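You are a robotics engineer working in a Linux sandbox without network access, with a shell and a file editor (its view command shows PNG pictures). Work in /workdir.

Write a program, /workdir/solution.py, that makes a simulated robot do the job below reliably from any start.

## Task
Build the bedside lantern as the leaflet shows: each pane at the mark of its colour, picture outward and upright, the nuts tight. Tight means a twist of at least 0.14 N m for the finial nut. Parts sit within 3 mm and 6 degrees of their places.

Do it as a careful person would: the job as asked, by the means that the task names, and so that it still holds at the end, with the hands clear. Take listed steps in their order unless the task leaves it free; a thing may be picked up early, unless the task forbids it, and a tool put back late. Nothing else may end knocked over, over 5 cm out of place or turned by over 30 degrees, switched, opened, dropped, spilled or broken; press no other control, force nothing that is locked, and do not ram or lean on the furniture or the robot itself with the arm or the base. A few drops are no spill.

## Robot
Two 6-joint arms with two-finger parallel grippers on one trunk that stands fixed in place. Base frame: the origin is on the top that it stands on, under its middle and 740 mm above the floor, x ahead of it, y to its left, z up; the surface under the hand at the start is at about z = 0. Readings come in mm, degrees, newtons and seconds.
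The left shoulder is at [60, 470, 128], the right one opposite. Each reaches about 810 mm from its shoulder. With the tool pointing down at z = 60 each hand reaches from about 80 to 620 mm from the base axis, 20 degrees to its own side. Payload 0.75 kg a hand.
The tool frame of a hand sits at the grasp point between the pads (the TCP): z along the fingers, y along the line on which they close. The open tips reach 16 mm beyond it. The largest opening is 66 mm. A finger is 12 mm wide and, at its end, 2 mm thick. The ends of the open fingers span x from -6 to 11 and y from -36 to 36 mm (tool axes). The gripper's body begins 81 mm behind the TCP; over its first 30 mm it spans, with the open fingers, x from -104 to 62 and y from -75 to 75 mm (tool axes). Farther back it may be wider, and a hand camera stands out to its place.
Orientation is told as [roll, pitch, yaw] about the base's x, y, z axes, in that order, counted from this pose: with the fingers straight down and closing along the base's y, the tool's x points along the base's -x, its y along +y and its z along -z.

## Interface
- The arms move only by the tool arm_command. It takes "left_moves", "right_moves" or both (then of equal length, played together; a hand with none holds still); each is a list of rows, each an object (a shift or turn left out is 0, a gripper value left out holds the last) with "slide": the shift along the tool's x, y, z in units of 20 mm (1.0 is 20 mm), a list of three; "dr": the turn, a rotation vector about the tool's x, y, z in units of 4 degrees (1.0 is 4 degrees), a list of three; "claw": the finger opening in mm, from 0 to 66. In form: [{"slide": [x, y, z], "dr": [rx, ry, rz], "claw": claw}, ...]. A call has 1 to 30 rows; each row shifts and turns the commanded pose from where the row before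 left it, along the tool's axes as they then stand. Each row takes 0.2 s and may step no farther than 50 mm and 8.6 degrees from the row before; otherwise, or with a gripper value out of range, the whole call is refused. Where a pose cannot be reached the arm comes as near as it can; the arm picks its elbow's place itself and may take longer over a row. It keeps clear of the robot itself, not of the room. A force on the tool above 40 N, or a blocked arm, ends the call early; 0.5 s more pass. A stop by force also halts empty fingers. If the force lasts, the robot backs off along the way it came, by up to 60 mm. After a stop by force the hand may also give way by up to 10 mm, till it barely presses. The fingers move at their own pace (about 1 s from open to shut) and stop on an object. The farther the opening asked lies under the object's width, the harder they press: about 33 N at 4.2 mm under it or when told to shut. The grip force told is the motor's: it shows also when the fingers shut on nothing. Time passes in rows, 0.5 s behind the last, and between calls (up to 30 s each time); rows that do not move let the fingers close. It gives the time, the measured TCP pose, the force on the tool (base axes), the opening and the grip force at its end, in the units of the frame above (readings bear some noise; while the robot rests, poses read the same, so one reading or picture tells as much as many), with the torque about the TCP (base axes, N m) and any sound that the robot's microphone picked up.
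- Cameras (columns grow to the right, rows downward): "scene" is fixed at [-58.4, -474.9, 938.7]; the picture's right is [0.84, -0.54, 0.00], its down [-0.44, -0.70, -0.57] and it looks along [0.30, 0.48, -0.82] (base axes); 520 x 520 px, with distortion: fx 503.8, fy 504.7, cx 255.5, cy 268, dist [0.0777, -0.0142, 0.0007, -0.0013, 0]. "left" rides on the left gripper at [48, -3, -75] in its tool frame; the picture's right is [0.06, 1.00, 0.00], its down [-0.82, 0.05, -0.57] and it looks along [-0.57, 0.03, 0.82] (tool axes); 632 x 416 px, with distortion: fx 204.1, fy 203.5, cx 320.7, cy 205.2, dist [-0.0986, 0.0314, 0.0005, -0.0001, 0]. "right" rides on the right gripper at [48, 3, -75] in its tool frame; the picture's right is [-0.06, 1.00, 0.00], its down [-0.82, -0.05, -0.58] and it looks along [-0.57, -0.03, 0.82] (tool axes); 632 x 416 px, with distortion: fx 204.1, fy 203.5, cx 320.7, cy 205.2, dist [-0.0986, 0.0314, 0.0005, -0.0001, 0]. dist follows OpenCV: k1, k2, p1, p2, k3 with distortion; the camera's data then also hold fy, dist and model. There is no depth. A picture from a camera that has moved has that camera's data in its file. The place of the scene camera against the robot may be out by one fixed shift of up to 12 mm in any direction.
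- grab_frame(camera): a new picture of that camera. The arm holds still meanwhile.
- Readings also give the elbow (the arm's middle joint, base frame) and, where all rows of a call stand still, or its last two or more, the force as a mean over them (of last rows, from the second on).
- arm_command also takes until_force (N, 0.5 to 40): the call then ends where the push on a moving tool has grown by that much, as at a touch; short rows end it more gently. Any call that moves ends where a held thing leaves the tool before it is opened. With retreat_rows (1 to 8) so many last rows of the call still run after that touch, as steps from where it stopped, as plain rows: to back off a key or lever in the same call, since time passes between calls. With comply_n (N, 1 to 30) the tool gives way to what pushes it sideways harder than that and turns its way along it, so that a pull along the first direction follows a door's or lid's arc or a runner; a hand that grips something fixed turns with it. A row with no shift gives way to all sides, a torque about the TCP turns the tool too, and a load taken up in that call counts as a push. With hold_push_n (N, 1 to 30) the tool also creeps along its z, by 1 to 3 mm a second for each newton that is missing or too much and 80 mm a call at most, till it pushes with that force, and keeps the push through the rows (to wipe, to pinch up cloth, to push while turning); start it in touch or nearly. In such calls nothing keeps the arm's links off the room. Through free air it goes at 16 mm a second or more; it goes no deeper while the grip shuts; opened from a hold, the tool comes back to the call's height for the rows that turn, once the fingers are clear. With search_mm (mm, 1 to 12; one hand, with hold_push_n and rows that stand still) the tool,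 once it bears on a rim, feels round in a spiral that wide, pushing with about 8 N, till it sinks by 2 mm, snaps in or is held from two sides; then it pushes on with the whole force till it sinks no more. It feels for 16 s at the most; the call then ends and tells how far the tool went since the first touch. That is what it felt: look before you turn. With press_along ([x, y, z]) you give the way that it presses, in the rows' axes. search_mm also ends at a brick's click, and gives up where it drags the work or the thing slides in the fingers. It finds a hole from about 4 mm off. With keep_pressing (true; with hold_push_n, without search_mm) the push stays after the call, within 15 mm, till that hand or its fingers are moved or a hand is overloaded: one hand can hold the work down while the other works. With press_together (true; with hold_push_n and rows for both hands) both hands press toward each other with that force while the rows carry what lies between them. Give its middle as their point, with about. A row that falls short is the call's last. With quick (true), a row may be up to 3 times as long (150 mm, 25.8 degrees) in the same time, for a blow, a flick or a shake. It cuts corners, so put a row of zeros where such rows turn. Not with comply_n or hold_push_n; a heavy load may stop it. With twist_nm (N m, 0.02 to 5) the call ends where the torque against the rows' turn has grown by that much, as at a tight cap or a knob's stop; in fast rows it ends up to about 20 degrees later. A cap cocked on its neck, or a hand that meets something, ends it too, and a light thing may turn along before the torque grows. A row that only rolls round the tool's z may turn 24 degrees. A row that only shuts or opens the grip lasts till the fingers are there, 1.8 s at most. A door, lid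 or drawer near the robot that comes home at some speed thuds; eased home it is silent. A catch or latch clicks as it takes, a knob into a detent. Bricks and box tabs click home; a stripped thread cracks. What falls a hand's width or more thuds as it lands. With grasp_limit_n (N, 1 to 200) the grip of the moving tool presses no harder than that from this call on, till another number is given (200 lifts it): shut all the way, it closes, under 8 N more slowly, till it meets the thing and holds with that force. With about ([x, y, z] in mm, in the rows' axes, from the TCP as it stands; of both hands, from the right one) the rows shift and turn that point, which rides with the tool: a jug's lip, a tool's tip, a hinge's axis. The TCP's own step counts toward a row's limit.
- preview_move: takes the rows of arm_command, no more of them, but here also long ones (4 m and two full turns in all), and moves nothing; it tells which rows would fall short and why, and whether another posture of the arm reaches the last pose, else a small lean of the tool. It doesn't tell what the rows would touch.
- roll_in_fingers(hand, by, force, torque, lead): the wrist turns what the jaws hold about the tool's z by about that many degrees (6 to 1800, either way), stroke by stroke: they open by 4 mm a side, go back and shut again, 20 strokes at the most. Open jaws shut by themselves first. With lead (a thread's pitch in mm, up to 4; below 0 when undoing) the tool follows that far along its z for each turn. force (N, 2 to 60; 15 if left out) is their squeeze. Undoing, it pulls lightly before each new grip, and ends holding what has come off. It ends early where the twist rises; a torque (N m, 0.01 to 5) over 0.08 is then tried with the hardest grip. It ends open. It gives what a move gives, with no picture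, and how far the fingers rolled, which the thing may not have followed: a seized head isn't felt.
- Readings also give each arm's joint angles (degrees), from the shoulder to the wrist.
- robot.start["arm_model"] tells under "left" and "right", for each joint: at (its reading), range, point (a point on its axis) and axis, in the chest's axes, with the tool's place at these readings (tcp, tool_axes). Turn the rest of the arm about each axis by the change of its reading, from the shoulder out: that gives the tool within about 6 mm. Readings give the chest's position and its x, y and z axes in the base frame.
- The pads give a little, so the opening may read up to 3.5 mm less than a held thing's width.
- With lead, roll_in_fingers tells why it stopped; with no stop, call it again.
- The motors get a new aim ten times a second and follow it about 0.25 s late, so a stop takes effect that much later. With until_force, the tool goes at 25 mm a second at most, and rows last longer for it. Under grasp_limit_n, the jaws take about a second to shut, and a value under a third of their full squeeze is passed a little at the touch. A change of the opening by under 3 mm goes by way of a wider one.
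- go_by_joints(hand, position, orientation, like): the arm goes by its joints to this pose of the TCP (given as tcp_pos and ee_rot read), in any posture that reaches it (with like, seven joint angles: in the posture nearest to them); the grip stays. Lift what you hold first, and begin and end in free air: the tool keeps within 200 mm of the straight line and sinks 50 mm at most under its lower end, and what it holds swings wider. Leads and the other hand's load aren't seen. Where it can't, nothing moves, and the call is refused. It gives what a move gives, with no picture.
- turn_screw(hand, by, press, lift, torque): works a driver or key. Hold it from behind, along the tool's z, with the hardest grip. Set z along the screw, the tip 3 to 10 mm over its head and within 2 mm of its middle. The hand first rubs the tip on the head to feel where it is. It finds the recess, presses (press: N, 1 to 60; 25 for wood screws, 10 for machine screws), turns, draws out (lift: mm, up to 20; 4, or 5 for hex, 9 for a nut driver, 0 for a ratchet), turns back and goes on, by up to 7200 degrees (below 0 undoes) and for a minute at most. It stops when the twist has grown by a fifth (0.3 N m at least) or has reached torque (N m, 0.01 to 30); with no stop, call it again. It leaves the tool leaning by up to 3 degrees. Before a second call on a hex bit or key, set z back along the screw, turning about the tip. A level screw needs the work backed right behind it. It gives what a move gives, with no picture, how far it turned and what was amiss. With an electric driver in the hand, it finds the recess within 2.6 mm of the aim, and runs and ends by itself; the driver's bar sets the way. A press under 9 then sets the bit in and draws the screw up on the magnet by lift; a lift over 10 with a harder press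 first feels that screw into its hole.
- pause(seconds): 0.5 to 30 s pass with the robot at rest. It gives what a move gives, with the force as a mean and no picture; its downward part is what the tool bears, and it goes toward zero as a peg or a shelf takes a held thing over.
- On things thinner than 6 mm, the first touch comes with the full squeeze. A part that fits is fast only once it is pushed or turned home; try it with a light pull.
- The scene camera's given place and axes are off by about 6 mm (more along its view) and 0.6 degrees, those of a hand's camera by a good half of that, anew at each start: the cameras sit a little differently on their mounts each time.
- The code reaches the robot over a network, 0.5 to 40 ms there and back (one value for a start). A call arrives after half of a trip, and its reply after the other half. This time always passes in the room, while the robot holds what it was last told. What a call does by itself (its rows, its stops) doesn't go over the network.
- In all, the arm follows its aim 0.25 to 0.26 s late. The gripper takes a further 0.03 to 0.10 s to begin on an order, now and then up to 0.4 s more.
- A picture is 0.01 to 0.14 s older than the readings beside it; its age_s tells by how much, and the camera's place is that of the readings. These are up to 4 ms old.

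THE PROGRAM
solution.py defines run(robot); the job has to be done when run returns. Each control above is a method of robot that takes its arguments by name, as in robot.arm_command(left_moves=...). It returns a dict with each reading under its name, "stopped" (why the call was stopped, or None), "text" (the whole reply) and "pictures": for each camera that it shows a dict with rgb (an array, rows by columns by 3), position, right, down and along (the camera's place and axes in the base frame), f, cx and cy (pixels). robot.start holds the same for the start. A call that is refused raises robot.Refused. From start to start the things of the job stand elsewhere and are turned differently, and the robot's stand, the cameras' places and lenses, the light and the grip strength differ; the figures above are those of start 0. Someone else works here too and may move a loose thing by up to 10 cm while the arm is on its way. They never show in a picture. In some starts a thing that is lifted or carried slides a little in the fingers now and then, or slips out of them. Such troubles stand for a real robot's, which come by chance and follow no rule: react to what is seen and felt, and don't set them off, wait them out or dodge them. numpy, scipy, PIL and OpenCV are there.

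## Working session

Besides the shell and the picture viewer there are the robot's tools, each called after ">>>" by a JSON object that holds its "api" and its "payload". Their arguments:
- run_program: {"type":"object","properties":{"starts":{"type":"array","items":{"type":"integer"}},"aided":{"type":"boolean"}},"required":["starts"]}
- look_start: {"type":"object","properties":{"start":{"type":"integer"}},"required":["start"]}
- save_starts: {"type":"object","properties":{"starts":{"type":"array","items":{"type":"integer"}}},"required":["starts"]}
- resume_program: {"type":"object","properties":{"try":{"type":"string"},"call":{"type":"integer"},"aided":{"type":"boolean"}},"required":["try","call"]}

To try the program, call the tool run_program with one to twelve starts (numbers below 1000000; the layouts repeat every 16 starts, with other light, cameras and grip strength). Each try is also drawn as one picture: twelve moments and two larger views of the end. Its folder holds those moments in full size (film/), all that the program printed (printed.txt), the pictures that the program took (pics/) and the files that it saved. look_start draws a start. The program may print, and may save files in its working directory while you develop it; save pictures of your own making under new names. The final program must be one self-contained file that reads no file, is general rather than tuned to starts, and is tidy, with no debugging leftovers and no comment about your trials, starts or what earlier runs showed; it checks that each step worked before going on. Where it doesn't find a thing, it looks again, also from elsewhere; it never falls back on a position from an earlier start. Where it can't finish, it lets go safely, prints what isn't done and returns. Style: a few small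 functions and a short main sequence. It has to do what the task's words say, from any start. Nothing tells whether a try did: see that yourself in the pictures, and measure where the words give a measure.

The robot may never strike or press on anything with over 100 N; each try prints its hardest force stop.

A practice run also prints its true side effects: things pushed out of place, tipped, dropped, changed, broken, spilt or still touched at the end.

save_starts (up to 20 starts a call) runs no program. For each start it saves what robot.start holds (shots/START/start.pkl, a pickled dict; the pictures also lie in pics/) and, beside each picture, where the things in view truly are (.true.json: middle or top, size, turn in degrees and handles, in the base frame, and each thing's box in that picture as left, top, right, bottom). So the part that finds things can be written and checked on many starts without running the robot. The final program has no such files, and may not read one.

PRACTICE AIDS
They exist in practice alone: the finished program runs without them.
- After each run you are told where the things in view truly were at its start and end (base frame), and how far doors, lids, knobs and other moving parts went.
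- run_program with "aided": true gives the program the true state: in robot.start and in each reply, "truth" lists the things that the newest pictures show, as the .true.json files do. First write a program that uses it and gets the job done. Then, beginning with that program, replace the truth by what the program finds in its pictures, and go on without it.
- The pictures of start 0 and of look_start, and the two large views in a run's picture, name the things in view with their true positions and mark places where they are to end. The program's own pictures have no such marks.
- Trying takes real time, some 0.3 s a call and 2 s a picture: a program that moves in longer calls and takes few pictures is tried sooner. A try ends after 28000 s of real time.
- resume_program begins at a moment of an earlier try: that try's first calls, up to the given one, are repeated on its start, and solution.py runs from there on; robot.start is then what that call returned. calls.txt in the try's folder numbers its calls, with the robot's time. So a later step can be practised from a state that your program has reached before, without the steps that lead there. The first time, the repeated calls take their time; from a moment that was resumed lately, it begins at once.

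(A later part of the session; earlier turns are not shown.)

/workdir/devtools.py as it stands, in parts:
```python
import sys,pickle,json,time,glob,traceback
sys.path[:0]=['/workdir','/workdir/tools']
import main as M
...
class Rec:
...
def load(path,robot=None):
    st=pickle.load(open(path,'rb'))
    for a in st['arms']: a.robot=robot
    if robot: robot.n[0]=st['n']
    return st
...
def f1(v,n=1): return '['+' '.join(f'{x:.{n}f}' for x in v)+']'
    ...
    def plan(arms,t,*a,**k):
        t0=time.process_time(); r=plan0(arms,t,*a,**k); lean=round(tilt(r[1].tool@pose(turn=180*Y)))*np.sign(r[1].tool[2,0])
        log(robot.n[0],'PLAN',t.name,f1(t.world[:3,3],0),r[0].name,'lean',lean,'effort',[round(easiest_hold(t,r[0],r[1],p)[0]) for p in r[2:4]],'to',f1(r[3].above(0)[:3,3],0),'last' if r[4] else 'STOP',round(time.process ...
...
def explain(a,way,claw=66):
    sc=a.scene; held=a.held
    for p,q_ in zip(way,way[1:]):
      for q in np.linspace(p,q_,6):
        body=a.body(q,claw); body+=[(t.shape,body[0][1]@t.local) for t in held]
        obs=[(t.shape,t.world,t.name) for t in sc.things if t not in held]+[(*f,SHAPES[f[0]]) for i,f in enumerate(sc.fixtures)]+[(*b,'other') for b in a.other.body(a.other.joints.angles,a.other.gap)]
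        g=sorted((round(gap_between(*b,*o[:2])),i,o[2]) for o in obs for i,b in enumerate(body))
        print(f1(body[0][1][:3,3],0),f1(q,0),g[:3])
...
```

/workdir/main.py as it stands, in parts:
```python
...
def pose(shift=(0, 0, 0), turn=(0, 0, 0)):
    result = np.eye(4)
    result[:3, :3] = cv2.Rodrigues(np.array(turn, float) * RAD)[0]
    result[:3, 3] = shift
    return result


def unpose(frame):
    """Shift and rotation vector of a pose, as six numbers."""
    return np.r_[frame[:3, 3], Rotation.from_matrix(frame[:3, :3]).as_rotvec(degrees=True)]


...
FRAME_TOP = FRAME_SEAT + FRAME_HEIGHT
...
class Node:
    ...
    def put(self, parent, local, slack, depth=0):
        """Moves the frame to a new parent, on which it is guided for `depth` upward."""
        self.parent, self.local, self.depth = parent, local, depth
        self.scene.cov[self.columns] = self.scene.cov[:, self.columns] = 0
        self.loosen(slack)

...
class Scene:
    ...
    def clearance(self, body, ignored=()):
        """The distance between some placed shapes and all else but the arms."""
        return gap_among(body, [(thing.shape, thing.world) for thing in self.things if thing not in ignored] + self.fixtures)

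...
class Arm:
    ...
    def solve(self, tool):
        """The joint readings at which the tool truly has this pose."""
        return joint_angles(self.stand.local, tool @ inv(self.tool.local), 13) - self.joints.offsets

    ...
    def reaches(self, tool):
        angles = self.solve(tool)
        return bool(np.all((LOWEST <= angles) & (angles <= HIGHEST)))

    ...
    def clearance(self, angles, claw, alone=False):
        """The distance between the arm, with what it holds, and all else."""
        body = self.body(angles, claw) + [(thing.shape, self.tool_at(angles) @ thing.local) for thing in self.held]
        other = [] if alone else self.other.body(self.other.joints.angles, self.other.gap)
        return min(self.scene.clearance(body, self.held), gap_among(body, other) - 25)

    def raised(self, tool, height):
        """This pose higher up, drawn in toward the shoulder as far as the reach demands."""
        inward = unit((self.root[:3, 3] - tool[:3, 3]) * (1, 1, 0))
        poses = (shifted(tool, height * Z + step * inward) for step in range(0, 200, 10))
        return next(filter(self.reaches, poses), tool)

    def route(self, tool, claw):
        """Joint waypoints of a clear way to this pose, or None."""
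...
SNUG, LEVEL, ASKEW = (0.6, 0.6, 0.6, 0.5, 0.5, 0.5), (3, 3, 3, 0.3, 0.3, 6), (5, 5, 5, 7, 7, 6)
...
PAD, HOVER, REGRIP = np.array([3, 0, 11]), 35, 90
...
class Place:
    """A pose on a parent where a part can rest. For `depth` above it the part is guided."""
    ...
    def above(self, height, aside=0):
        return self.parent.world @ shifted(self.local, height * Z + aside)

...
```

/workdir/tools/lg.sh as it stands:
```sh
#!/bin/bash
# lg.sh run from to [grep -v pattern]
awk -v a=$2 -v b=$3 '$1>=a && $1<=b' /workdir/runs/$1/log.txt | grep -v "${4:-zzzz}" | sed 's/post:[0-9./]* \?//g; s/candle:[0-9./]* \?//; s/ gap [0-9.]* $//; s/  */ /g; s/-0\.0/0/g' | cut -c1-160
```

```bash
cd /workdir; cat tools/replay.py; tools/lg.sh 043_start97 2083 2135 "look" | head -50;  tools/lg.sh 043_start97 1676 1890 "look\|track\|steer" | head -70; ls runs/043_start97/*.pkl
```

```text
"""replay(run, upto): re-runs the program of a run on its recorded replies; raises Done after call `upto`."""
import sys,pickle,os,types,cv2,numpy as np
def use_old(run):
    m=types.ModuleType('main'); sys.modules['main']=m; exec(compile(open(f'/workdir/runs/{run}/main_copy.txt').read(),f'/workdir/runs/{run}/main_copy.txt','exec'),m.__dict__); return m
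class Done(BaseException): pass
def records(run):
    f=open(f'/workdir/runs/{run}/replies.pkl','rb'); st=pickle.load(f); R=[]
    while True:
        try: R.append(pickle.load(f))
        except EOFError: return st,R
class Tape:
    class Refused(Exception): pass
    def __init__(s,run,n=0,upto=10**9,strict=True):
        s.run=run; s.start,s.R=records(run); s.n=[n]; s.upto=upto; s.strict=strict
        d=f'/workdir/runs/{run}/pics/'; F=sorted((f for f in os.listdir(d) if f.endswith('.png') and not f.startswith('000_')),key=lambda f:int(f.split('_')[0]))
        s.files=dict(zip([i+1 for i,x in enumerate(s.R) if x[0]=='grab_frame'],[d+f for f in F]))
    def __reduce__(s): return (int,())
    def __getattr__(s,k):
        if k.startswith('_'): raise AttributeError(k)
        def call(**kw):
            if s.n[0]>=min(s.upto,len(s.R)): raise Done
            k0,kw0,r=s.R[s.n[0]]; s.n[0]+=1; r=dict(r,text='')
            assert not s.strict or (k0==k and kw0.keys()==kw.keys()),('diverged',s.n[0],k,k0)
            if k0=='grab_frame':
                c=kw0['camera']; r['pictures']={c:dict(r['pictures'][c],rgb=cv2.imread(s.files[s.n[0]])[...,::-1].copy())}
            return r
        return call
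def locals_at(tb):
    out={}
    while tb: out[tb.tb_frame.f_code.co_name]=dict(tb.tb_frame.f_locals); tb=tb.tb_next
    return out
def replay(run,upto,M):
    t=Tape(run,0,upto)
    try: M.run(t)
    except Done as e: return t,locals_at(e.__traceback__)
    return t,None
2083 RELEASE l t 2318.7 gap 36.0 [116.8 246.4 211.3] [-55.0 55.0 146.0 0.0 0.0 75.0] true[116 245 161]y58.0t4 d[-1 -3 3]
2083 DONE nut t 2318.7 cpu 549 base [174.1 181.7 5.0 -0.3 -5.0 -10.5]
2089 INSPECT roof True [42.7 180.2 -2.1] tilt 0 true[42 180 22]y-91.0t0 d[-1 -0 2]
2089 PLAN roof [43 180 -2] left lean 30.0 effort [0, 0] to [161 184 144] last 1.1 s
2098 steer 2 moves, left [3.1 -0.8 -5.3 0.5 -0.5 0.4]
2099 steer 0 moves, left [0 0.4 -1.5 0.2 -0.7 0.6]
2100 steer 0 moves, left [0.1 0.1 -0.5 0.4 -0.5 0.5]
2101 TAKE_HOLD l t 2352.1 gap 12.9 [35.8 180.0 41.1] [0.1 0.0 -0.1 0.0 0.6 0.0] true[42 180 22]y-91.0t0 d[-1 -0 2]
2103 along 30.1 at [-0.5 -0.8 29.9] [0.0 -0.2 -1.1] F [-1 -2 -6]
2105 CHECK_HOLD l t 2354.2 gap 12.9 [34.9 180.2 70.9] [0.9 0.1 0 -0.2 0.3 0.1] true[42 179 52]y-92.0t1 d[-1 -1 2]
2105 MISHAP in set_down the left arm finds no clear way
2107 INSERT roof l aside [0.0 0.0 0.0]
2111 CHECK_HOLD l t 2359.3 gap 12.9 [35.5 180.7 74.9] [1.0 0.1 0 -0.2 0.3 0.1] true[42 180 56]y-91.0t0 d[-2 -1 2]
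2118 steer 2 moves, left [-0.1 0.1 2.1 -0.5 0.4 -0.1]
2119 along 3 at [-0.4 -2.3 2.4] [1.0 -0.1 -0.1] F [1 -1 2]
2122 steer 3 moves, left [-0.1 0.1 -1.7 0.5 0.1 0]
2123 along -1.5 at [-0.7 -2.2 0.3] [1.1 -0.2 -0.2] F [-1 0 5]
2124 along -2.7 at [-0.7 -2.6 0.0] [1.2 -0.2 -0.3] F [-1 3 12]
2125 along -3.0 at [-0.5 -3.1 -1.0] [1.3 -0.1 -0.4] F [-2 5 20]
2129 CHECK_HOLD l t 2369.7 gap 13.0 [34.1 178.6 39.7] [1.1 -0.2 -0.7 0.2 0.6 0.2] true[40 178 22]y-91.0t0 d[-2 -0 2]
2129 INSERTED roof depth 0 at [-1.1 -2.3 -0.5] [0.9 0.0 -0.2] true[40 178 22]y-91.0t0 d[-2 -0 2]
2129 SET_DOWN l t 2369.7 gap 13.0 [34.1 178.6 39.7] [1.1 -0.2 -0.7 0.2 0.6 0.2] true[40 178 22]y-91.0t0 d[-2 -0 2]
2133 RELEASE l t 2374.8 gap 28.1 [35.1 177.4 78.8] [42.8 180.5 -1.9 2.3 -0.2 179.7] true[40 178 22]y-91.0t0 d[-3 -2 2]
2133 BACK_OFF l t 2374.8 gap 28.1 [35.1 177.4 78.8] [42.8 180.5 -1.9 2.3 -0.2 179.7] true[40 178 22]y-91.0t0 d[-3 -2 2]
1676 RELEASE l t 1728.8 gap 35.9 [240.7 254.1 219.9] [55.0 55.0 146.0 0.0 0.0 105.0] true[241 247 167]y-101.0t2 d[0 -5 0]
1676 DONE nut t 1728.8 cpu 148 base [203.2 186.3 7.5 -0.4 -2.1 11.3]
1682 INSPECT nut True [536.6 -38.9 14.4] tilt 116 true[542 -50 8]y-76.0t116 d[-4 -6 -1]
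1682 PLAN nut [537 -39 14] right lean -116.0 effort [80, 7] to [288 -40 24] STOP 87.6 s
1697 MISHAP in take_hold the hand does not get down to the nut
1701 RELEASE r t 1792.5 gap 36.0 [544.3 -50.2 63.4] [536.4 -39.4 14.8 59.9 99.2 5.2] true[542 -50 8]y-76.0t116 d[-4 -6 -2]
1701 BACK_OFF r t 1792.5 gap 36.0 [544.3 -50.2 63.4] [536.4 -39.4 14.8 59.9 99.2 5.2] true[542 -50 8]y-76.0t116 d[-4 -6 -2]
1707 INSPECT base True [202.2 184.7 6.7] tilt 2 true[199 183 85]y-79.0t2 d[-1 -3 1]
1713 INSPECT nut True [541.1 -32.5 14.1] tilt 116 true[545 -46 8]y-23.0t116 d[-4 -6 -1]
1713 PLAN nut [541 -33 14] right lean 116.0 effort [39, 0] to [288 -40 24] STOP 78.1 s
1731 TAKE_HOLD r t 1860.8 gap 19.1 [541.8 -38.2 26.8] [-0.2 0.0 4.0 0.0 -1.0 0.0] true[545 -46 8]y-23.0t116 d[-6 -8 -2]
1733 STOPPED right stopped in row 5 (right hand): the held thing left the tool; the commanded pose is now the measured one
1733 along 33.8 at [5.5 1.8 31.9] [0.6 0.1 0.2] F [-5 -6 -1] gap 0.0 stopped in row 5 (right hand): the held thing left the tool; the commanded pose is now the 
1737 RELEASE r t 1868.5 gap 36.0 [547.2 -35.8 96.6] [540.9 -32.3 13.7 121.2 -80.6 90.4] true[545 -46 8]y-23.0t116 d[-4 -6 -0]
1737 BACK_OFF r t 1868.5 gap 36.0 [547.2 -35.8 96.6] [540.9 -32.3 13.7 121.2 -80.6 90.4] true[545 -46 8]y-23.0t116 d[-4 -6 -0]
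1743 INSPECT base True [202.1 184.9 7.1] tilt 2 true[199 183 85]y-79.0t2 d[-1 -3 1]
1744 go_by_joints right None clock 1880.4
1750 INSPECT nut True [548.8 -26.5 14.2] tilt 116 true[553 -40 8]y32.0t116 d[-3 -6 -1]
1750 PLAN nut [549 -26 14] right lean -90.0 effort [104, 0] to [288 -40 24] STOP 80.4 s
1763 TAKE_HOLD r t 1936.0 gap 17.1 [558.0 -41.6 27.4] [-2.0 0.0 6.0 0.0 -0.6 0.0] true[553 -40 8]y32.0t116 d[-7 -8 -3]
1765 STOPPED right stopped in row 3 (right hand): the held thing left the tool; the commanded pose is now the measured one
1765 along 32.1 at [5.1 1.7 7.0] [0.8 -0.2 1.1] F [1 0 1] gap 0.0 stopped in row 3 (right hand): the held thing left the tool; the commanded pose is now the mea
1769 RELEASE r t 1943.1 gap 36.0 [560.3 -40.5 67.7] [548.6 -26.7 14.3 66.1 95.7 -12.1] true[553 -40 8]y32.0t116 d[-3 -6 -1]
1769 BACK_OFF r t 1943.1 gap 36.0 [560.3 -40.5 67.7] [548.6 -26.7 14.3 66.1 95.7 -12.1] true[553 -40 8]y32.0t116 d[-3 -6 -1]
1775 INSPECT base True [202.2 184.7 7.8] tilt 2 true[199 183 85]y-79.0t2 d[-1 -3 0]
1776 go_by_joints right None clock 1954.7
1782 INSPECT nut True [536.6 -9.6 14.3] tilt 117 true[542 -23 9]y-103.0t117 d[-3 -7 0]
1782 PLAN nut [537 -10 14] right lean -116.0 effort [207, 7] to [288 -40 24] STOP 65.3 s
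1813 TAKE_HOLD r t 2021.9 gap 18.9 [542.8 -22.3 25.0] [1.5 0.0 2.6 0.0 -6.0 0.0] true[542 -23 9]y-103.0t117 d[-4 -7 -0]
1815 along 30.7 at [2.5 2.4 31.2] [2.1 0 1.1] F [2 2 -4]
1817 CHECK_HOLD r t 2024.2 gap 18.9 [543.8 -21.2 55.6] [0.9 -0.2 4.4 0.1 -5.6 0.1] true[544 -22 39]y-99.0t116 d[-4 -7 1]
1819 INSERT nut r aside [0.0 0.0 0.0]
1823 CHECK_HOLD r t 2031.8 gap 18.7 [276.4 -35.4 71.5] [1.3 -0.1 4.4 0.1 -5.2 0.2] true[274 -42 54]y128.0t114 d[-4 -2 1]
1830 along 3 at [0.9 2.2 4.4] [0.7 0.0 -1.0] F [1 1 2]
1832 along -1.5 at [0.1 0.1 -0.1] [0.3 -0.1 -0.4] F [-1 -0 2]
1833 along -3.1 at [0.3 0.4 -1.9] [0.4 -0.1 -0.6] F [0 0 6]
1834 along -4.9 at [0.4 0.5 -2.0] [0.4 -0.1 -0.5] F [-2 -1 10]
1838 CHECK_HOLD r t 2040.1 gap 18.7 [276.7 -35.0 35.0] [1.3 0.0 4.4 0.2 -4.9 0.3] true[274 -42 17]y128.0t114 d[-4 -3 0]
1838 INSERTED nut depth 0 at [0.7 0.5 -1.9] [0.5 0.2 -0.6] true[274 -42 17]y128.0t114 d[-4 -3 0]
1838 SET_DOWN r t 2040.1 gap 18.7 [276.7 -35.0 35.0] [1.3 0.0 4.4 0.2 -4.9 0.3] true[274 -42 17]y128.0t114 d[-4 -3 0]
1842 RELEASE r t 2045.7 gap 35.8 [276.2 -33.6 73.6] [288.1 -40.0 23.9 145.0 -19.1 -90.6] true[274 -42 17]y128.0t114 d[-3 -2 -2]
1848 INSPECT nut True [288.5 -38.7 22.2] tilt 116 true[274 -42 17]y130.0t116 d[-4 -3 0]
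1848 PLAN nut [289 -39 22] left lean 70.0 effort [5, 8] to [141 175 153] STOP 68.9 s
1858 TAKE_HOLD l t 2101.4 gap 18.4 [273.8 -39.1 29.5] [-1.1 0.0 -0.4 0.0 -0.1 0.0] true[274 -42 17]y130.0t116 d[-4 -2 -1]
1860 along 30.3 at [-0.2 -3.0 32.0] [0.2 0 0.9] F [1 -5 -5]
1862 CHECK_HOLD l t 2104.0 gap 18.4 [273.4 -41.5 61.6] [-1.9 0.3 -0.1 0.1 0 0.3] true[273 -44 49]y129.0t116 d[-6 -2 -1]
1864 INSERT nut l aside [0.0 0.0 0.0]
1868 CHECK_HOLD l t 2111.8 gap 18.4 [130.3 174.8 198.9] [-1.4 0.1 -0.5 0.1 -0.7 0.5] true[141 174 202]y-145.0t2 d[-1 -3 2]
1876 along 3 at [0.4 -0.1 4.5] [1.8 -0.2 0.1] F [0 -0 3]
1877 along -1.5 at [0.6 -0.4 -0.4] [1.8 -0.3 -0.1] F [-0 -1 3]
1878 along -3.4 at [0.7 -0.6 -1.0] [1.8 0.2 0] F [-1 0 10]
1879 along -4.0 at [0.8 -0.8 -1.3] [1.9 0.5 -0.1] F [-3 1 13]
1883 CHECK_HOLD l t 2119.8 gap 18.4 [128.6 173.2 160.0] [-1.0 0.4 -0.4 0.2 -0.8 0.5] true[139 173 164]y-145.0t2 d[-2 -2 2]
1883 INSERTED nut depth 0 at [0.2 -0.8 -1.3] [1.8 0.4 -0.2] true[139 173 164]y-145.0t2 d[-2 -2 2]
1883 SET_DOWN l t 2119.8 gap 18.4 [128.6 173.2 160.0] [-1.0 0.4 -0.4 0.2 -0.8 0.5] true[139 173 164]y-145.0t2 d[-2 -2 2]
1887 RELEASE l t 2125.1 gap 35.4 [128.8 172.8 205.5] [-58.0 0.0 147.0 0.0 0.0 180.0] true[139 173 164]y-145.0t2 d[-2 -3 1]
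1887 PLAN nut [141 176 151] left lean 0 effort [0, 35] to [133 230 154] last 0.4 s
runs/043_start97/replies.pkl
runs/043_start97/s00.pkl
runs/043_start97/s01.pkl
runs/043_start97/s02.pkl
runs/043_start97/s03.pkl
runs/043_start97/s04.pkl
runs/043_start97/s05.pkl
runs/043_start97/s06.pkl
runs/043_start97/s07.pkl
runs/043_start97/s08.pkl
runs/043_start97/s09.pkl
runs/043_start97/s10.pkl
runs/043_start97/s11.pkl
runs/043_start97/s12.pkl
runs/043_start97/s13.pkl
runs/043_start97/s14.pkl
runs/043_start97/s15.pkl
```

```bash
cd /workdir; for r in "1684 1698" "1716 1732" "1752 1764" "1786 1814"; do set -- $r; awk -v a=$1 -v b=$2 '$1>=a && $1<=b' runs/043_start97/joints.txt | sed 's/-0\.00/0/g; s/0\.00/0/g; s/M \[[^]]*\]//' | cut -c1-165; echo; done; tools/lg.sh 043_start97 1683 1764 | grep "steer\|look r nut"
```

```text
1684 r 13 1778.2 d [-3.44 4.09 4.57 11.98 -12.33 75.30] lead [-0.02 -0.57 0.39 0.03 -0.50 0.37] q [38 53 52 12 46 76] p [542.6 -49.9 70.3] F [1 1 2]  gap 36.0 0.1
1686 r 3 1779.4 d [-0.07 0.94 1.79 0.85 -2.51 -0.98] lead [0.05 -0.55 0.35 0.33 -0.32 0.15] q [38 54 53 13 44 75] p [542.9 -51.5 52.6] F [1 1 4]  gap 36.0 0.1
1687 r 2 1780.4 d [0.08 0.79 0.56 0.72 -1.11 -0.58] lead [0.12 -0.73 0.47 0.08 -0.57 0.06] q [38 55 54 14 43 75] p [541.2 -50.5 40.7] F [-3 -2 1]  gap 36.0 0.0
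1689 r 2 1781.4 d [0.13 0.64 0.94 0.11 -1.98 -0.57] lead [0.23 -0.62 0.54 0.20 -0.39 -0.29] q [38 55 55 14 41 75] p [543.0 -50.3 32.5] F [0 2 4]  gap 36.0 0.0
1690 r 1 1782.2 d [0 0 0 0.24 0.73 -0.45] lead [0.23 -0.79 0.64 0.02 -0.46 0.22] q [38 56 55 14 41 74] p [540.5 -50.5 30.2] F [-2 -1 2]  gap 36.0 0.1
1691 r 1 1782.9 d [0 -0.01 0 -0.37 -0.60 0.70] lead [0.21 -0.91 0.54 0.10 -0.61 0.36] q [38 56 55 14 41 74] p [541.6 -51.0 28.7] F [2 1 2]  gap 36.0 0.0
1692 r 2 1783.9 d [0 0.55 0.34 0.41 -0.86 -0.48] lead [0.26 -0.61 0.82 0.04 -0.82 0.14] q [38 56 55 14 40 74] p [542.5 -50.1 26.8] F [0 0 4]  gap 36.1 0.5
1693 r 1 1784.6 d [0 -0.01 0 0.05 0.62 -0.03] lead [0.28 -0.57 0.62 -0.02 -0.07 0.10] q [38 56 55 14 40 74] p [542.2 -50.4 26.4] F [-2 -2 4]  gap 35.0 0.1
1694 r 1 1785.3 d [0 0.37 0.22 0.17 -0.86 -0.22] lead [0.38 -0.20 0.82 -0.42 -0.84 0.48] q [38 56 55 15 40 73] p [542.6 -50.2 26.7] F [-5 -5 9]  gap 36.1 0.6
1695 r 1 1786.1 d [0 -0.01 0 0.07 0.61 0.09] lead [0.37 -0.24 0.92 -0.15 -0.43 0.09] q [38 56 55 15 40 74] p [542.5 -50.5 26.5] F [-4 -4 8]  gap 35.3 0.2
1696 r 1 1786.8 d [0 0.38 0.22 0.18 -0.87 -0.27] lead [0.42 0.12 1.18 -0.24 -1.28 0.11] q [38 56 55 15 40 74] p [542.7 -50.3 26.7] F [-7 -6 14]  gap 36.1 0.1
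1697 r 4 1788.2 d [-0.42 -1.57 -1.64 0.24 1.28 -0.11] lead [0.01 -1.48 0.22 0.18 -0.57 0.12] q [38 56 54 15 41 74] p [543.9 -49.5 29.9] F [-6 -4 0]  gap 36.0 0.1
1698 r 1 1789.0 d [-0.01 0.03 -0.69 -0.18 0.57 -0.12] lead [0.08 -1.42 -0.02 -0.03 -0.41 0.09] q [37 56 54 15 41 73] p [545.0 -49.3 32.6] F [-4 -3 0]  gap 36.0 0.2

1717 r 3 1848.6 d [0.39 -0.79 4.95 -0.91 -3.87 0.97] lead [0.44 -2.10 0.65 -0.39 -0.58 0.68] q [41 61 38 0 59 -84] p [539.2 -41.8 43.5] F [10 9 -0]  gap 36.0 0.1
1718 r 2 1849.6 d [0.15 1.04 -1.26 -0.19 -0.90 0.23] lead [0.41 -0.96 -0.04 -0.24 -0.67 0.69] q [41 61 38 -0 58 -84] p [542.1 -37.5 49.4] F [-8 -7 0]  gap 36.0 0.0
1720 r 4 1851.2 d [0.10 1.31 1.97 -0.27 -1.51 0.38] lead [0.38 -0.93 0.74 -0.19 -0.25 0.88] q [42 62 39 -0 57 -84] p [541.2 -37.5 30.0] F [1 1 3]  gap 36.0 0.0
1721 r 1 1852.0 d [0 0 0 -0.20 0.52 0.30] lead [0.37 -0.92 0.50 -0.36 0.21 0.74] q [42 62 39 -0 57 -83] p [540.3 -38.3 28.5] F [2 1 2]  gap 36.0 0.0
1722 r 2 1852.9 d [0 0.39 0.51 -0.01 -1.18 0.01] lead [0.38 -0.71 0.79 -0.40 -0.77 0.79] q [42 63 39 -0 56 -83] p [539.9 -38.8 25.4] F [-4 -4 6]  gap 36.0 0.1
1723 r 1 1853.6 d [0 0 -0.01 -0.17 -0.32 -0.18] lead [0.30 -0.70 0.75 -0.30 -0.99 0.46] q [42 63 39 -1 56 -83] p [540.0 -38.5 25.4] F [-6 -5 7]  gap 36.4 1.2
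1724 r 1 1854.4 d [0 0 0 -0.20 -0.26 -0.18] lead [0.25 -0.80 0.80 -0.31 -0.52 0.26] q [42 63 39 -1 56 -83] p [541.7 -36.9 25.6] F [0 1 2]  gap 36.0 0.0
1725 r 1 1855.1 d [0 -0.02 0.02 -0.19 0.77 -0.06] lead [0.10 -0.82 0.76 -0.01 0.25 0.25] q [42 63 39 -1 56 -83] p [541.3 -36.8 25.4] F [4 6 4]  gap 35.2 0.1
1726 r 1 1855.9 d [0 0 0 -0.29 0.41 0.47] lead [0 -0.83 0.80 -0.04 0.10 0.70] q [42 63 39 -2 56 -83] p [539.9 -37.7 24.7] F [-2 -2 4]  gap 34.6 0.1
1727 r 1 1856.6 d [0 0.02 -0.03 -0.37 -0.18 0.46] lead [-0.01 -0.82 0.83 -0.30 -0.14 0.58] q [42 63 39 -2 56 -82] p [540.1 -37.8 24.9] F [4 4 7]  gap 35.6 0.1
1728 r 1 1857.4 d [0 0.18 0.25 -0.01 -0.59 0.02] lead [-0.01 -0.62 1.01 -0.29 -0.59 0.59] q [42 63 39 -2 56 -82] p [540.3 -37.7 24.9] F [-4 -2 8]  gap 35.9 0.0
1729 r 1 1858.1 d [0 0.18 0.22 -0.01 -0.40 0.02] lead [-0.02 -0.31 1.03 -0.23 -0.82 0.47] q [42 63 40 -2 56 -82] p [540.3 -37.8 25.4] F [1 1 13]  gap 36.5 1.1
1730 r 3 1859.2 d [0.02 -1.22 -1.52 0.23 0.82 -0.47] lead [0.09 -1.63 -0.23 0.04 -0.08 0.20] q [42 63 39 -2 56 -82] p [541.6 -38.2 26.0] F [-5 -5 -0]  gap 36.0 0.0
1731 r 3 1860.8 d [0 0 0 0 0 0] lead [0.10 -1.54 -0.27 0.05 -0.03 0.21] q [42 63 39 -2 56 -82] p [541.8 -38.2 26.8] F [-4 -4 -0]  gap 19.1 21.2
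1732 r 1 1861.5 d [-0.10 0 -0.22 -0.05 0.03 -0.21] lead [0.12 -1.54 0.01 0.03 -0.30 0.23] q [42 63 39 -2 56 -83] p [543.6 -38.5 29.6] F [-6 -6 -2]  gap 19.1 21.0

1752 r 15 1926.5 d [-9.25 15.59 -17.19 32.12 8.93 74.55] lead [-0.14 -0.96 0.31 0.64 -0.74 -0.41] q [32 67 27 32 69 76] p [556.8 -41.2 69.0] F [-12 -7 -0]  gap 36.0 
1754 r 4 1928.0 d [-0.04 0.23 4.14 1.00 -3.15 -1.96] lead [-0.13 -0.73 -0.12 0.54 -0.41 -0.31] q [32 67 31 33 66 74] p [553.9 -43.1 45.0] F [-10 -6 0]  gap 36.0 0.2
1755 r 2 1928.9 d [-0.03 0.78 -1.42 0.41 -0.62 -0.65] lead [-0.10 -0.98 0.23 0.48 -0.92 -0.56] q [32 68 29 33 65 74] p [558.0 -39.9 45.4] F [-12 -6 1]  gap 36.0 0.1
1757 r 3 1930.1 d [0.01 0.49 3.10 0.40 -1.75 -1.22] lead [-0.07 -0.34 -0.33 0.32 -0.25 -0.18] q [32 68 33 34 63 72] p [554.2 -43.2 26.7] F [0 1 3]  gap 36.0 0.0
1758 r 1 1930.9 d [0 0.01 -0.10 0.41 -0.62 -0.64] lead [-0.05 -0.57 -0.41 0.47 -0.31 -0.22] q [32 68 33 34 62 72] p [555.5 -42.3 25.0] F [0 -0 2]  gap 36.0 0.1
1759 r 1 1931.6 d [0 0.34 0.40 0.20 -0.55 -0.42] lead [-0.05 -0.26 -0.14 0.39 -0.37 -0.26] q [32 68 33 34 62 71] p [556.4 -41.5 24.6] F [0 1 3]  gap 36.1 0.3
1760 r 1 1932.4 d [0 0.32 0.29 0.19 -0.50 -0.39] lead [0.07 0.11 -0.12 0.03 -0.65 -0.63] q [31 68 33 35 62 71] p [556.7 -41.7 24.6] F [-0 -1 9]  gap 36.6 1.5
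1761 r 1 1933.1 d [0 0.32 0.28 0.19 -0.50 -0.39] lead [0.20 0.51 -0.19 -0.39 -0.78 -0.95] q [31 68 34 35 61 71] p [557.2 -41.7 24.6] F [0 -3 14]  gap 36.9 1.8
1762 r 4 1934.4 d [-0.20 -2.09 -0.30 0.39 0.78 0.95] lead [-0.06 -1.60 0.01 0.59 -0.50 -0.52] q [31 68 33 35 62 72] p [557.3 -42.0 26.1] F [2 2 -1]  gap 36.0 0.1
1763 r 3 1936.0 d [0 0 0 0 0 0] lead [0.02 -1.67 0.27 0.26 -0.59 -0.52] q [31 68 33 35 62 72] p [558.0 -41.6 27.4] F [-3 -2 -0]  gap 17.1 20.9
1764 r 1 1936.7 d [-0.02 0.09 -0.76 -0.26 0.59 0.52] lead [0.01 -1.50 -0.60 -0.01 0.02 0.03] q [31 68 33 35 62 72] p [557.9 -41.8 27.6] F [0 0 -1]  gap 16.8 20.9

1786 r 4 2000.4 d [-0.14 0.24 3.78 -0.15 -2.92 -0.41] lead [0.01 -0.18 -0.59 -0.27 0.24 0.18] q [42 65 30 3 64 93] p [539.4 -21.3 52.7] F [4 3 2]  gap 36.0 0.3
1787 r 2 2001.3 d [-0.13 0.78 0.44 -0.18 -1.32 0.32] lead [-0.14 0.34 -0.97 -0.09 0.50 0.16] q [42 65 31 2 62 94] p [541.3 -20.8 46.5] F [-6 -6 7]  gap 35.9 0.0
1789 r 3 2002.5 d [0.16 0.94 0.97 -0.29 -1.51 0.41] lead [0.05 -0.10 -0.85 -0.33 0.53 0.27] q [42 66 32 2 60 94] p [541.3 -21.7 27.1] F [-1 0 4]  gap 35.8 0.2
1790 r 1 2003.3 d [0 0.25 0.45 0.02 -0.70 -0.04] lead [0.10 -0.01 -0.51 -0.33 0.20 0.29] q [42 67 32 2 60 94] p [542.0 -21.8 25.1] F [1 1 9]  gap 36.2 0.4
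1791 r 1 2004.0 d [0 0 -0.01 0.52 0.06 -0.35] lead [0.11 -0.03 -0.47 0.20 0.24 -0.05] q [42 67 32 2 60 94] p [542.1 -21.8 25.1] F [-4 -3 9]  gap 36.2 0.3
1792 r 1 2004.8 d [0 0 -0.01 0.36 0.11 -0.22] lead [0.29 0.02 -0.58 -0.10 0.42 0.14] q [42 67 32 3 60 93] p [542.1 -21.9 25.2] F [-4 -4 6]  gap 36.1 0.5
1793 r 1 2005.5 d [0 0 0 0.36 0.07 -0.10] lead [0.29 0.02 -0.59 0.26 0.50 0.04] q [42 67 32 3 60 93] p [542.1 -21.9 25.1] F [-5 -5 6]  gap 36.1 0.5
1794 r 1 2006.2 d [0 0 0 0.36 0.07 -0.10] lead [0.38 -0.34 0.17 0.36 -0.23 0.05] q [42 67 31 3 61 93] p [542.0 -22.1 25.0] F [-7 -8 2]  gap 35.4 0.0
1795 r 1 2007.0 d [0 0 0 0.38 -0.11 -0.09] lead [0.49 -0.37 0.23 0.38 -0.35 0.13] q [41 67 31 3 61 93] p [542.3 -22.1 25.0] F [-6 -7 5]  gap 35.8 0.2
1796 r 1 2007.7 d [0 0 0 0.42 -0.01 -0.09] lead [0.56 -0.39 0.25 0.55 -0.36 0.16] q [41 67 31 4 61 93] p [542.4 -22.1 25.0] F [-1 -3 7]  gap 35.8 0.0
1797 r 1 2008.5 d [0 0.13 0.26 0.01 -0.49 -0.03] lead [0.55 -0.27 0.56 0.61 -0.88 0.01] q [41 67 31 4 61 93] p [542.5 -22.1 25.1] F [0 -2 10]  gap 36.0 0.0
1798 r 1 2009.2 d [0 0 0 0.45 0.09 -0.19] lead [0.64 -0.21 0.42 0.75 -0.59 -0.15] q [41 67 31 4 61 93] p [542.7 -22.0 25.2] F [2 0 11]  gap 36.5 0.9
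1799 r 1 2010.0 d [0 0 -0.01 0.46 0.25 -0.30] lead [0.97 0.03 -0.13 0.06 0.07 0.21] q [41 67 32 5 60 92] p [542.7 -22.5 25.1] F [5 2 10]  gap 36.0 0.0
1800 r 1 2010.7 d [0 0 0 0.53 0.09 -0.21] lead [0.97 0.11 -0.29 0.59 0.24 0] q [41 67 32 5 60 92] p [542.5 -22.6 25.0] F [7 2 10]  gap 35.6 0.1
1801 r 1 2011.4 d [0 0 -0.01 0.51 -0.05 -0.22] lead [1.16 0.24 -0.61 0.37 0.47 0.11] q [41 66 32 6 60 92] p [542.5 -22.6 25.1] F [7 2 11]  gap 35.9 0.0
1802 r 1 2012.2 d [0 0 -0.01 0.50 -0.03 -0.22] lead [1.17 0.22 -0.56 0.87 0.41 -0.10] q [41 67 32 6 60 92] p [542.6 -22.6 25.1] F [0 -5 8]  gap 35.9 0.1
1803 r 1 2012.9 d [0 0 -0.01 0.52 0.01 -0.22] lead [1.43 0.14 -0.45 0.48 0.26 0.20] q [40 67 32 7 60 91] p [542.8 -22.9 25.1] F [7 2 10]  gap 35.9 0.1
1804 r 1 2013.7 d [0 0.15 0.28 0.03 -0.60 -0.05] lead [1.44 0.28 -0.14 0.46 -0.36 0.28] q [40 67 32 7 60 91] p [542.8 -22.9 25.1] F [-6 -9 9]  gap 35.9 0.0
1805 r 1 2014.4 d [0 0 0 0.56 -0.02 -0.01] lead [1.60 0.40 -0.44 0.60 -0.09 0.31] q [40 66 32 7 60 91] p [543.2 -23.3 25.1] F [2 -2 12]  gap 36.6 1.4
1806 r 1 2015.1 d [0 0 0 0.74 0.02 -0.25] lead [1.77 0.39 -0.44 0.73 -0.07 0.34] q [40 66 32 8 60 91] p [543.3 -23.3 25.2] F [-3 -8 10]  gap 36.6 1.1
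1807 r 1 2015.9 d [0 0 0 0.74 0.08 -0.25] lead [1.87 0.36 -0.42 1.00 0.01 0.27] q [40 67 32 8 60 91] p [543.2 -23.1 25.2] F [2 -4 9]  gap 36.2 0.5
1808 r 1 2016.6 d [0 0 0 0.63 0.15 -0.23] lead [2.04 0.20 -0.18 0.70 0.07 0.36] q [40 67 32 9 60 91] p [543.0 -22.1 25.1] F [3 -4 10]  gap 36.1 0.0
1809 r 1 2017.4 d [0 0 0.01 0.31 0.36 -0.15] lead [2.04 0.20 -0.17 1.01 0.43 0.21] q [40 67 32 9 60 91] p [543.0 -22.1 25.1] F [-0 -7 9]  gap 35.9 0.1
1810 r 1 2018.1 d [0 0 0 0.31 0.20 -0.15] lead [2.24 0.20 -0.25 0.60 0.64 0.62] q [40 67 32 10 60 90] p [543.0 -22.4 25.0] F [-3 -8 8]  gap 35.6 0.1
1811 r 1 2018.8 d [0 0.15 0.24 0.04 -0.68 -0.07] lead [2.27 0.35 -0.02 0.52 -0.03 0.60] q [40 67 32 10 60 90] p [543.0 -22.4 25.0] F [0 -6 11]  gap 35.6 0.1
1812 r 5 2020.4 d [-2.27 -1.93 -0.47 -0.52 0.03 -0.60] lead [-0.01 -1.53 -0.57 -0.06 0.15 -0.11] q [40 67 32 10 60 90] p [543.0 -22.0 25.3] F [6 5 -1]  gap 36.0 0.1
1813 r 3 2021.9 d [0 0 0 0 0 0] lead [0 -1.42 -0.83 -0.08 0.30 -0.06] q [40 67 32 10 60 90] p [542.8 -22.3 25.0] F [8 6 -0]  gap 18.9 21.5
1814 r 1 2022.7 d [0 -0.15 0.34 0.08 -0.30 0.06] lead [-0.01 -1.57 -0.54 0 0.15 0] q [40 67 32 10 59 90] p [543.0 -22.1 24.9] F [11 8 2]  gap 18.9 21.2

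1685 look r nut:0.85/0.7
1688 look r nut:0.83/0.7
1691 steer 2 moves, left [0.1 3.2 -6.0 0.2 -0.2 -0.1]
1693 steer 1 moves, left [-0.2 2.8 -3.6 -0.2 0 0.2]
1695 steer 1 moves, left [-0.4 2.9 -3.6 -0.2 0.2 0.4]
1713 look r nut:0.88/0.4
1713 look r nut:0.84/0.1
1713 look r nut:0.96/0.4
1716 look r nut:0.71/0.6
1719 look r nut:0.83/0.2
1721 steer 1 moves, left [-0.8 -2.0 -6.1 0 0.0 0.2]
1727 steer 5 moves, left [-1.0 -0.8 -2.8 0.0 0.9 -0.2]
1728 steer 0 moves, left [-0.9 -1.0 -2.7 0.1 0.9 -0.2]
1750 look r nut:0.88/0.8
1750 look r nut:0.72/0.4
1750 look r nut:0.87/0.3
1753 look r nut:0.98/0.4
1756 look r nut:0.99/0.5
1758 steer 1 moves, left [2.0 1.2 -4.7 -0.3 -0.1 -0.2]
1759 steer 0 moves, left [1.7 2.2 -3.9 -0.7 0 -0.4]
1760 steer 0 moves, left [1.5 2.5 -3.9 -1.0 0.3 0.1]
```

```bash
cd /workdir; export OMP_NUM_THREADS=1; cat > /tmp/rf.py <<'E'
import sys; sys.path[:0]=['/workdir','/workdir/tools']
from devtools import *
st=load('runs/043_start97/s14.pkl'); arms=st['arms']; base=st['base']; roof=st['parts'][-1]; a=arms[0]
roof.put(roof.scene.table,pose((42.7,180.2,-2.1),179.7*Z),SNUG)
seat=Place(base, pose((FRAME_TOP - 6) * Z), 6)
arm,grasp,start,end,last=plan(arms,roof,seat,[],[])
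print(arm.name,f1(unpose(grasp.tool)))
T=start.above(32)@grasp.tool
arm.joints.angles=arm.solve(T); roof.put(arm.tool,inv(grasp.tool),SNUG); arm.gap=12.9
arms[1].joints.angles=arms[1].solve(arms[1].home)
goal=arm.raised(end.above(6)@grasp.tool,HOVER)
print('start',f1(arm.joints.angles),arm.clearance(arm.joints.angles,13),'goal',f1(arm.solve(goal)),arm.clearance(arm.solve(goal),13))
print(arm.route(goal,13))
for up in (40,90,160,240): print(up,f1(arm.raised(T,up)[:3,3]),arm.reaches(arm.raised(T,up)),f1(arm.solve(arm.raised(T,up))),round(arm.clearance(arm.solve(arm.raised(T,up)),13)))
explain(arm,[arm.joints.angles,arm.solve(arm.raised(T,160)),arm.solve(arm.raised(goal,40)),arm.solve(goal)],13)
E
python3 /tmp/rf.py
```

```text
left [8.1 0.0 43.0 -0.0 -150.0 -0.0]
start [-111.8 12.4 113.3 20.8 69.5 55.6] 10.010525042523067 goal [-54.5 10.1 82.7 -27.6 104.8 -44.0] 16.556307241896405
None
40 [34.6 180.2 112.9] True [-111.8 8.0 109.6 19.6 76.6 59.7] 10
90 [34.6 180.2 162.9] True [-111.8 4.1 103.6 18.8 85.4 64.4] 4
160 [34.6 180.2 232.9] True [-111.8 1.3 92.8 18.9 97.4 70.7] 21
240 [34.6 180.2 312.9] True [-111.7 2.0 76.8 20.7 110.9 78.3] 62
[35 180 73] [-112 12 113 21 70 56] [(10, 3, 'base'), (11, 3, 'post'), (22, 1, 'nut')]
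[33 173 104] [-112 10 109 20 75 59] [(9, 3, 'post'), (19, 3, 'red pane'), (20, 3, 'base')]
[33 169 136] [-112 8 105 20 81 62] [(7, 3, 'post'), (17, 3, 'red pane'), (18, 3, 'base')]
[33 169 168] [-112 6 101 20 86 65] [(-1, 3, 'top frame'), (4, 3, 'post'), (8, 3, 'nut')]
[33 173 201] [-112 4 97 19 92 68] [(7, 3, 'nut'), (12, 3, 'base'), (13, 3, 'top frame')]
[35 180 233] [-112 1 93 19 97 71] [(21, 3, 'nut'), (29, 3, 'nut'), (37, 3, 'base')]
[35 180 233] [-112 1 93 19 97 71] [(21, 3, 'nut'), (29, 3, 'nut'), (37, 3, 'base')]
[60 184 230] [-100 3 89 9 100 47] [(20, 3, 'nut'), (31, 3, 'base'), (31, 3, 'top frame')]
[83 185 232] [-89 5 86 -0 103 24] [(26, 3, 'nut'), (29, 3, 'nut'), (29, 3, 'top frame')]
[107 184 239] [-77 7 82 -9 106 0] [(24, 3, 'nut'), (32, 3, 'base'), (32, 3, 'nut')]
[134 182 252] [-66 8 79 -19 109 -23] [(29, 3, 'nut'), (39, 3, 'nut'), (40, 3, 'base')]
[166 183 269] [-54 10 75 -28 112 -47] [(51, 3, 'nut'), (51, 3, 'nut'), (51, 3, 'nut')]
[166 183 269] [-54 10 75 -28 112 -47] [(51, 3, 'nut'), (51, 3, 'nut'), (51, 3, 'nut')]
[166 182 261] [-54 10 77 -28 111 -46] [(43, 3, 'nut'), (43, 3, 'nut'), (43, 3, 'nut')]
[166 182 253] [-54 10 78 -28 109 -46] [(35, 3, 'nut'), (35, 3, 'nut'), (35, 3, 'nut')]
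[166 182 245] [-54 10 80 -28 108 -45] [(27, 3, 'nut'), (27, 3, 'nut'), (27, 3, 'nut')]
[166 182 237] [-55 10 81 -28 106 -45] [(20, 3, 'nut'), (20, 3, 'nut'), (23, 3, 'nut')]
[166 183 229] [-55 10 83 -28 105 -44] [(17, 3, 'nut'), (17, 3, 'nut'), (18, 3, 'nut')]
```

```bash
cd /workdir; for r in 043_start107 043_start103; do grep -B14 "THREAD" runs/$r/log.txt | grep "along\|THREAD\|WIGGLE" | sed 's/  */ /g' | cut -c1-120 | tail -42; echo; done
```

```text
2061 along -0.3 at [-2.0 0.7 2.7] [-0.3 0.0 -0.1] F [-0 -1 4] gap 18.0 
2062 along -0.3 at [0.9 0.3 -0.2] [-0.1 -0.3 -0.3] F [-1 -7 3] gap 18.0 
2063 along -3.2 at [0.9 0.4 -0.2] [-0.1 -0.2 -0.4] F [1 1 14] gap 18.0 
2070 THREAD False rise 0.2 F [-1 -7 5]
2098 along 6.3 at [-0.5 -1.8 6.9] [-0.3 -0.6 0.1] F [-2 -9 -4] gap 18.0 
2100 along 1.8 at [-0.3 0.2 4.2] [-0.3 -0.7 0.1] F [-1 -5 -2] gap 18.0 
2101 along 1.2 at [-0.3 -0.3 0.8] [0.0 -1.3 0.1] F [-2 -9 -3] gap 18.0 
2102 along -2.2 at [-0.3 -0.2 0.6] [-0.2 -1.0 0.1] F [1 4 14] gap 18.0 
2103 along -2.4 at [-0.4 -0.3 0.7] [-0.3 -0.8 0.1] F [1 4 16] gap 18.0 
2108 THREAD False rise 0.1 F [2 5 12]
2143 along 1.8 at [-0.7 1.3 4.7] [-0.5 -0.7 -0.0] F [-3 -8 0] gap 18.0 
2144 along 1.7 at [-0.7 1.8 4.5] [-0.5 -0.8 -0.0] F [0 2 7] gap 18.0 
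2145 along 1.5 at [-1.0 2.1 4.2] [-0.5 -0.8 -0.0] F [-1 -3 7] gap 18.0 
2146 along 1.2 at [-0.7 2.1 2.4] [-0.5 -0.9 -0.0] F [-2 -4 8] gap 18.0 
2147 along -0.6 at [-0.6 2.1 2.3] [-0.5 -1.1 -0.0] F [-3 -10 11] gap 18.0 
2151 THREAD False rise 0.3 F [-3 -10 11]
2186 along 1.8 at [0.2 -2.1 4.8] [-0.5 -1.0 0.3] F [0 -5 -1] gap 18.0 
2187 along 1.8 at [0.2 -1.7 3.5] [-0.5 -1.0 0.3] F [1 -1 1] gap 18.0 
2188 along 0.5 at [-0.1 -1.1 1.9] [-0.4 -1.2 0.4] F [-1 -5 2] gap 18.0 
2189 along -1.1 at [0.0 -0.6 1.6] [-0.4 -1.2 0.4] F [-2 -7 6] gap 18.0 
2190 along -1.4 at [-0.0 -0.6 1.7] [-0.4 -1.5 0.3] F [-2 -5 10] gap 18.0 
2191 along -1.3 at [-0.0 -0.6 1.7] [-0.5 -1.5 0.4] F [-2 -3 14] gap 18.0 
2198 THREAD False rise 0.4 F [-1 -4 11]
2220 along 6.3 at [2.5 1.6 7.0] [-0.3 -0.0 0.2] F [-3 -10 -4] gap 18.0 
2225 along 1.8 at [2.0 0.5 5.7] [-0.2 -0.9 0.2] F [0 0 2] gap 18.0 
2226 along 2.7 at [2.0 0.9 1.7] [-0.1 -1.4 0.2] F [-2 -3 1] gap 18.0 
2227 along -1.3 at [1.9 0.9 1.7] [-0.1 -1.4 0.2] F [-0 -1 8] gap 18.0 
2228 along -1.3 at [1.9 1.0 1.7] [-0.1 -1.4 0.2] F [-1 -4 10] gap 18.0 
2232 THREAD False rise 0.2 F [-1 -4 10]
2267 along 2.2 at [-2.9 -0.2 2.6] [0.5 -0.2 -0.3] F [-2 -6 -0] gap 18.0 
2268 along -0.4 at [-2.9 0.6 2.5] [0.5 -0.1 -0.3] F [2 2 4] gap 18.0 
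2269 along -0.5 at [-1.8 0.4 1.4] [0.6 -0.2 -0.4] F [1 -1 13] gap 18.0 
2270 WIGGLE F [0 -2 10]
2271 along -1.5 at [-1.2 2.5 1.5] [0.6 0.0 -0.1] F [-2 -6 10] gap 18.0 
2272 along -1.5 at [-1.2 2.5 1.5] [0.6 -0.1 -0.1] F [-1 -7 14] gap 18.0 
2277 THREAD False rise 0.3 F [-1 -5 10]
2375 along 1.8 at [0.4 -0.1 5.6] [-0.0 -0.5 0.3] F [0 0 2] gap 18.0 
2376 along 2.6 at [0.3 -0.3 0.8] [0.2 -1.2 0.2] F [-2 -5 -1] gap 18.0 
2377 along -2.2 at [-0.0 -0.6 -1.2] [0.2 -1.2 0.2] F [2 3 11] gap 18.0 
2378 along -4.2 at [-0.0 -0.5 -1.3] [0.1 -1.0 0.3] F [1 4 16] gap 18.0 
2379 along -4.3 at [-0.1 -0.5 -1.3] [-0.0 -0.8 0.3] F [-1 2 18] gap 18.0 
2384 THREAD True rise 4.7 F [0 1 9]

1627 along 6.3 at [0.8 1.5 9.4] [-0.4 1.0 -0.1] F [1 2 2] gap 18.5 
1634 along 1.8 at [0.0 0.4 6.2] [-0.1 0.1 -0.1] F [0 1 2] gap 18.5 
1635 along 3.1 at [0.6 -0.5 0.9] [0.4 -0.7 -0.1] F [-3 -8 -1] gap 18.5 
1636 along -2.1 at [0.7 -0.5 0.7] [0.3 -0.3 -0.2] F [3 6 10] gap 18.5 
1637 along -2.3 at [0.7 -0.5 0.7] [0.3 -0.3 -0.2] F [3 6 15] gap 18.5 
1642 THREAD True rise 4.6 F [3 7 11]
1826 along 6.3 at [-0.7 -0.7 11.3] [-0.0 0.4 0.0] F [-0 1 2] gap 19.1 
1827 along 1.8 at [-0.9 0.4 1.7] [0.1 -0.7 0.0] F [-0 -4 1] gap 19.1 
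1828 along -1.3 at [-0.7 -0.4 -1.0] [0.3 -1.3 -0.1] F [-2 -11 1] gap 19.5 
1829 along -4.0 at [-0.7 -0.4 -1.1] [0.2 -0.9 -0.1] F [1 9 13] gap 19.1 
1834 THREAD True rise 4.5 F [1 8 12]
2087 along 6.3 at [0.9 0.5 7.1] [-0.4 0.2 0.0] F [-3 8 -4] gap 17.8 
2089 along 1.8 at [-0.4 -0.4 3.3] [-0.0 -0.0 0.0] F [-2 4 -1] gap 17.8 
2090 along 0.3 at [-0.5 -0.8 0.1] [0.2 -0.5 0.0] F [-2 8 -0] gap 18.2 
2091 along -2.9 at [-0.4 -0.8 0.1] [0.2 -0.5 0.1] F [1 0 10] gap 17.8 
2092 along -2.9 at [-0.4 -0.8 0.0] [0.1 -0.1 0.2] F [3 -4 14] gap 17.8 
2097 THREAD True rise 4.8 F [1 -2 11]
2262 along 6.3 at [0.8 0.1 7.8] [0.1 0.2 -0.3] F [-2 -4 -0] gap 18.2 
2265 along 1.8 at [-0.6 -0.1 2.5] [0.3 -1.0 0.1] F [-1 -4 -2] gap 18.2 
2266 along -0.5 at [-0.4 -0.2 1.0] [0.4 -1.2 0.1] F [-0 -4 0] gap 18.2 
2267 along -2.0 at [-0.6 -0.5 -0.9] [0.3 -1.0 0.1] F [1 4 14] gap 18.2 
2268 along -3.9 at [-0.6 -0.5 -1.0] [0.2 -0.7 0.1] F [1 2 17] gap 18.2 
2273 THREAD True rise 4.8 F [-0 0 8]
```

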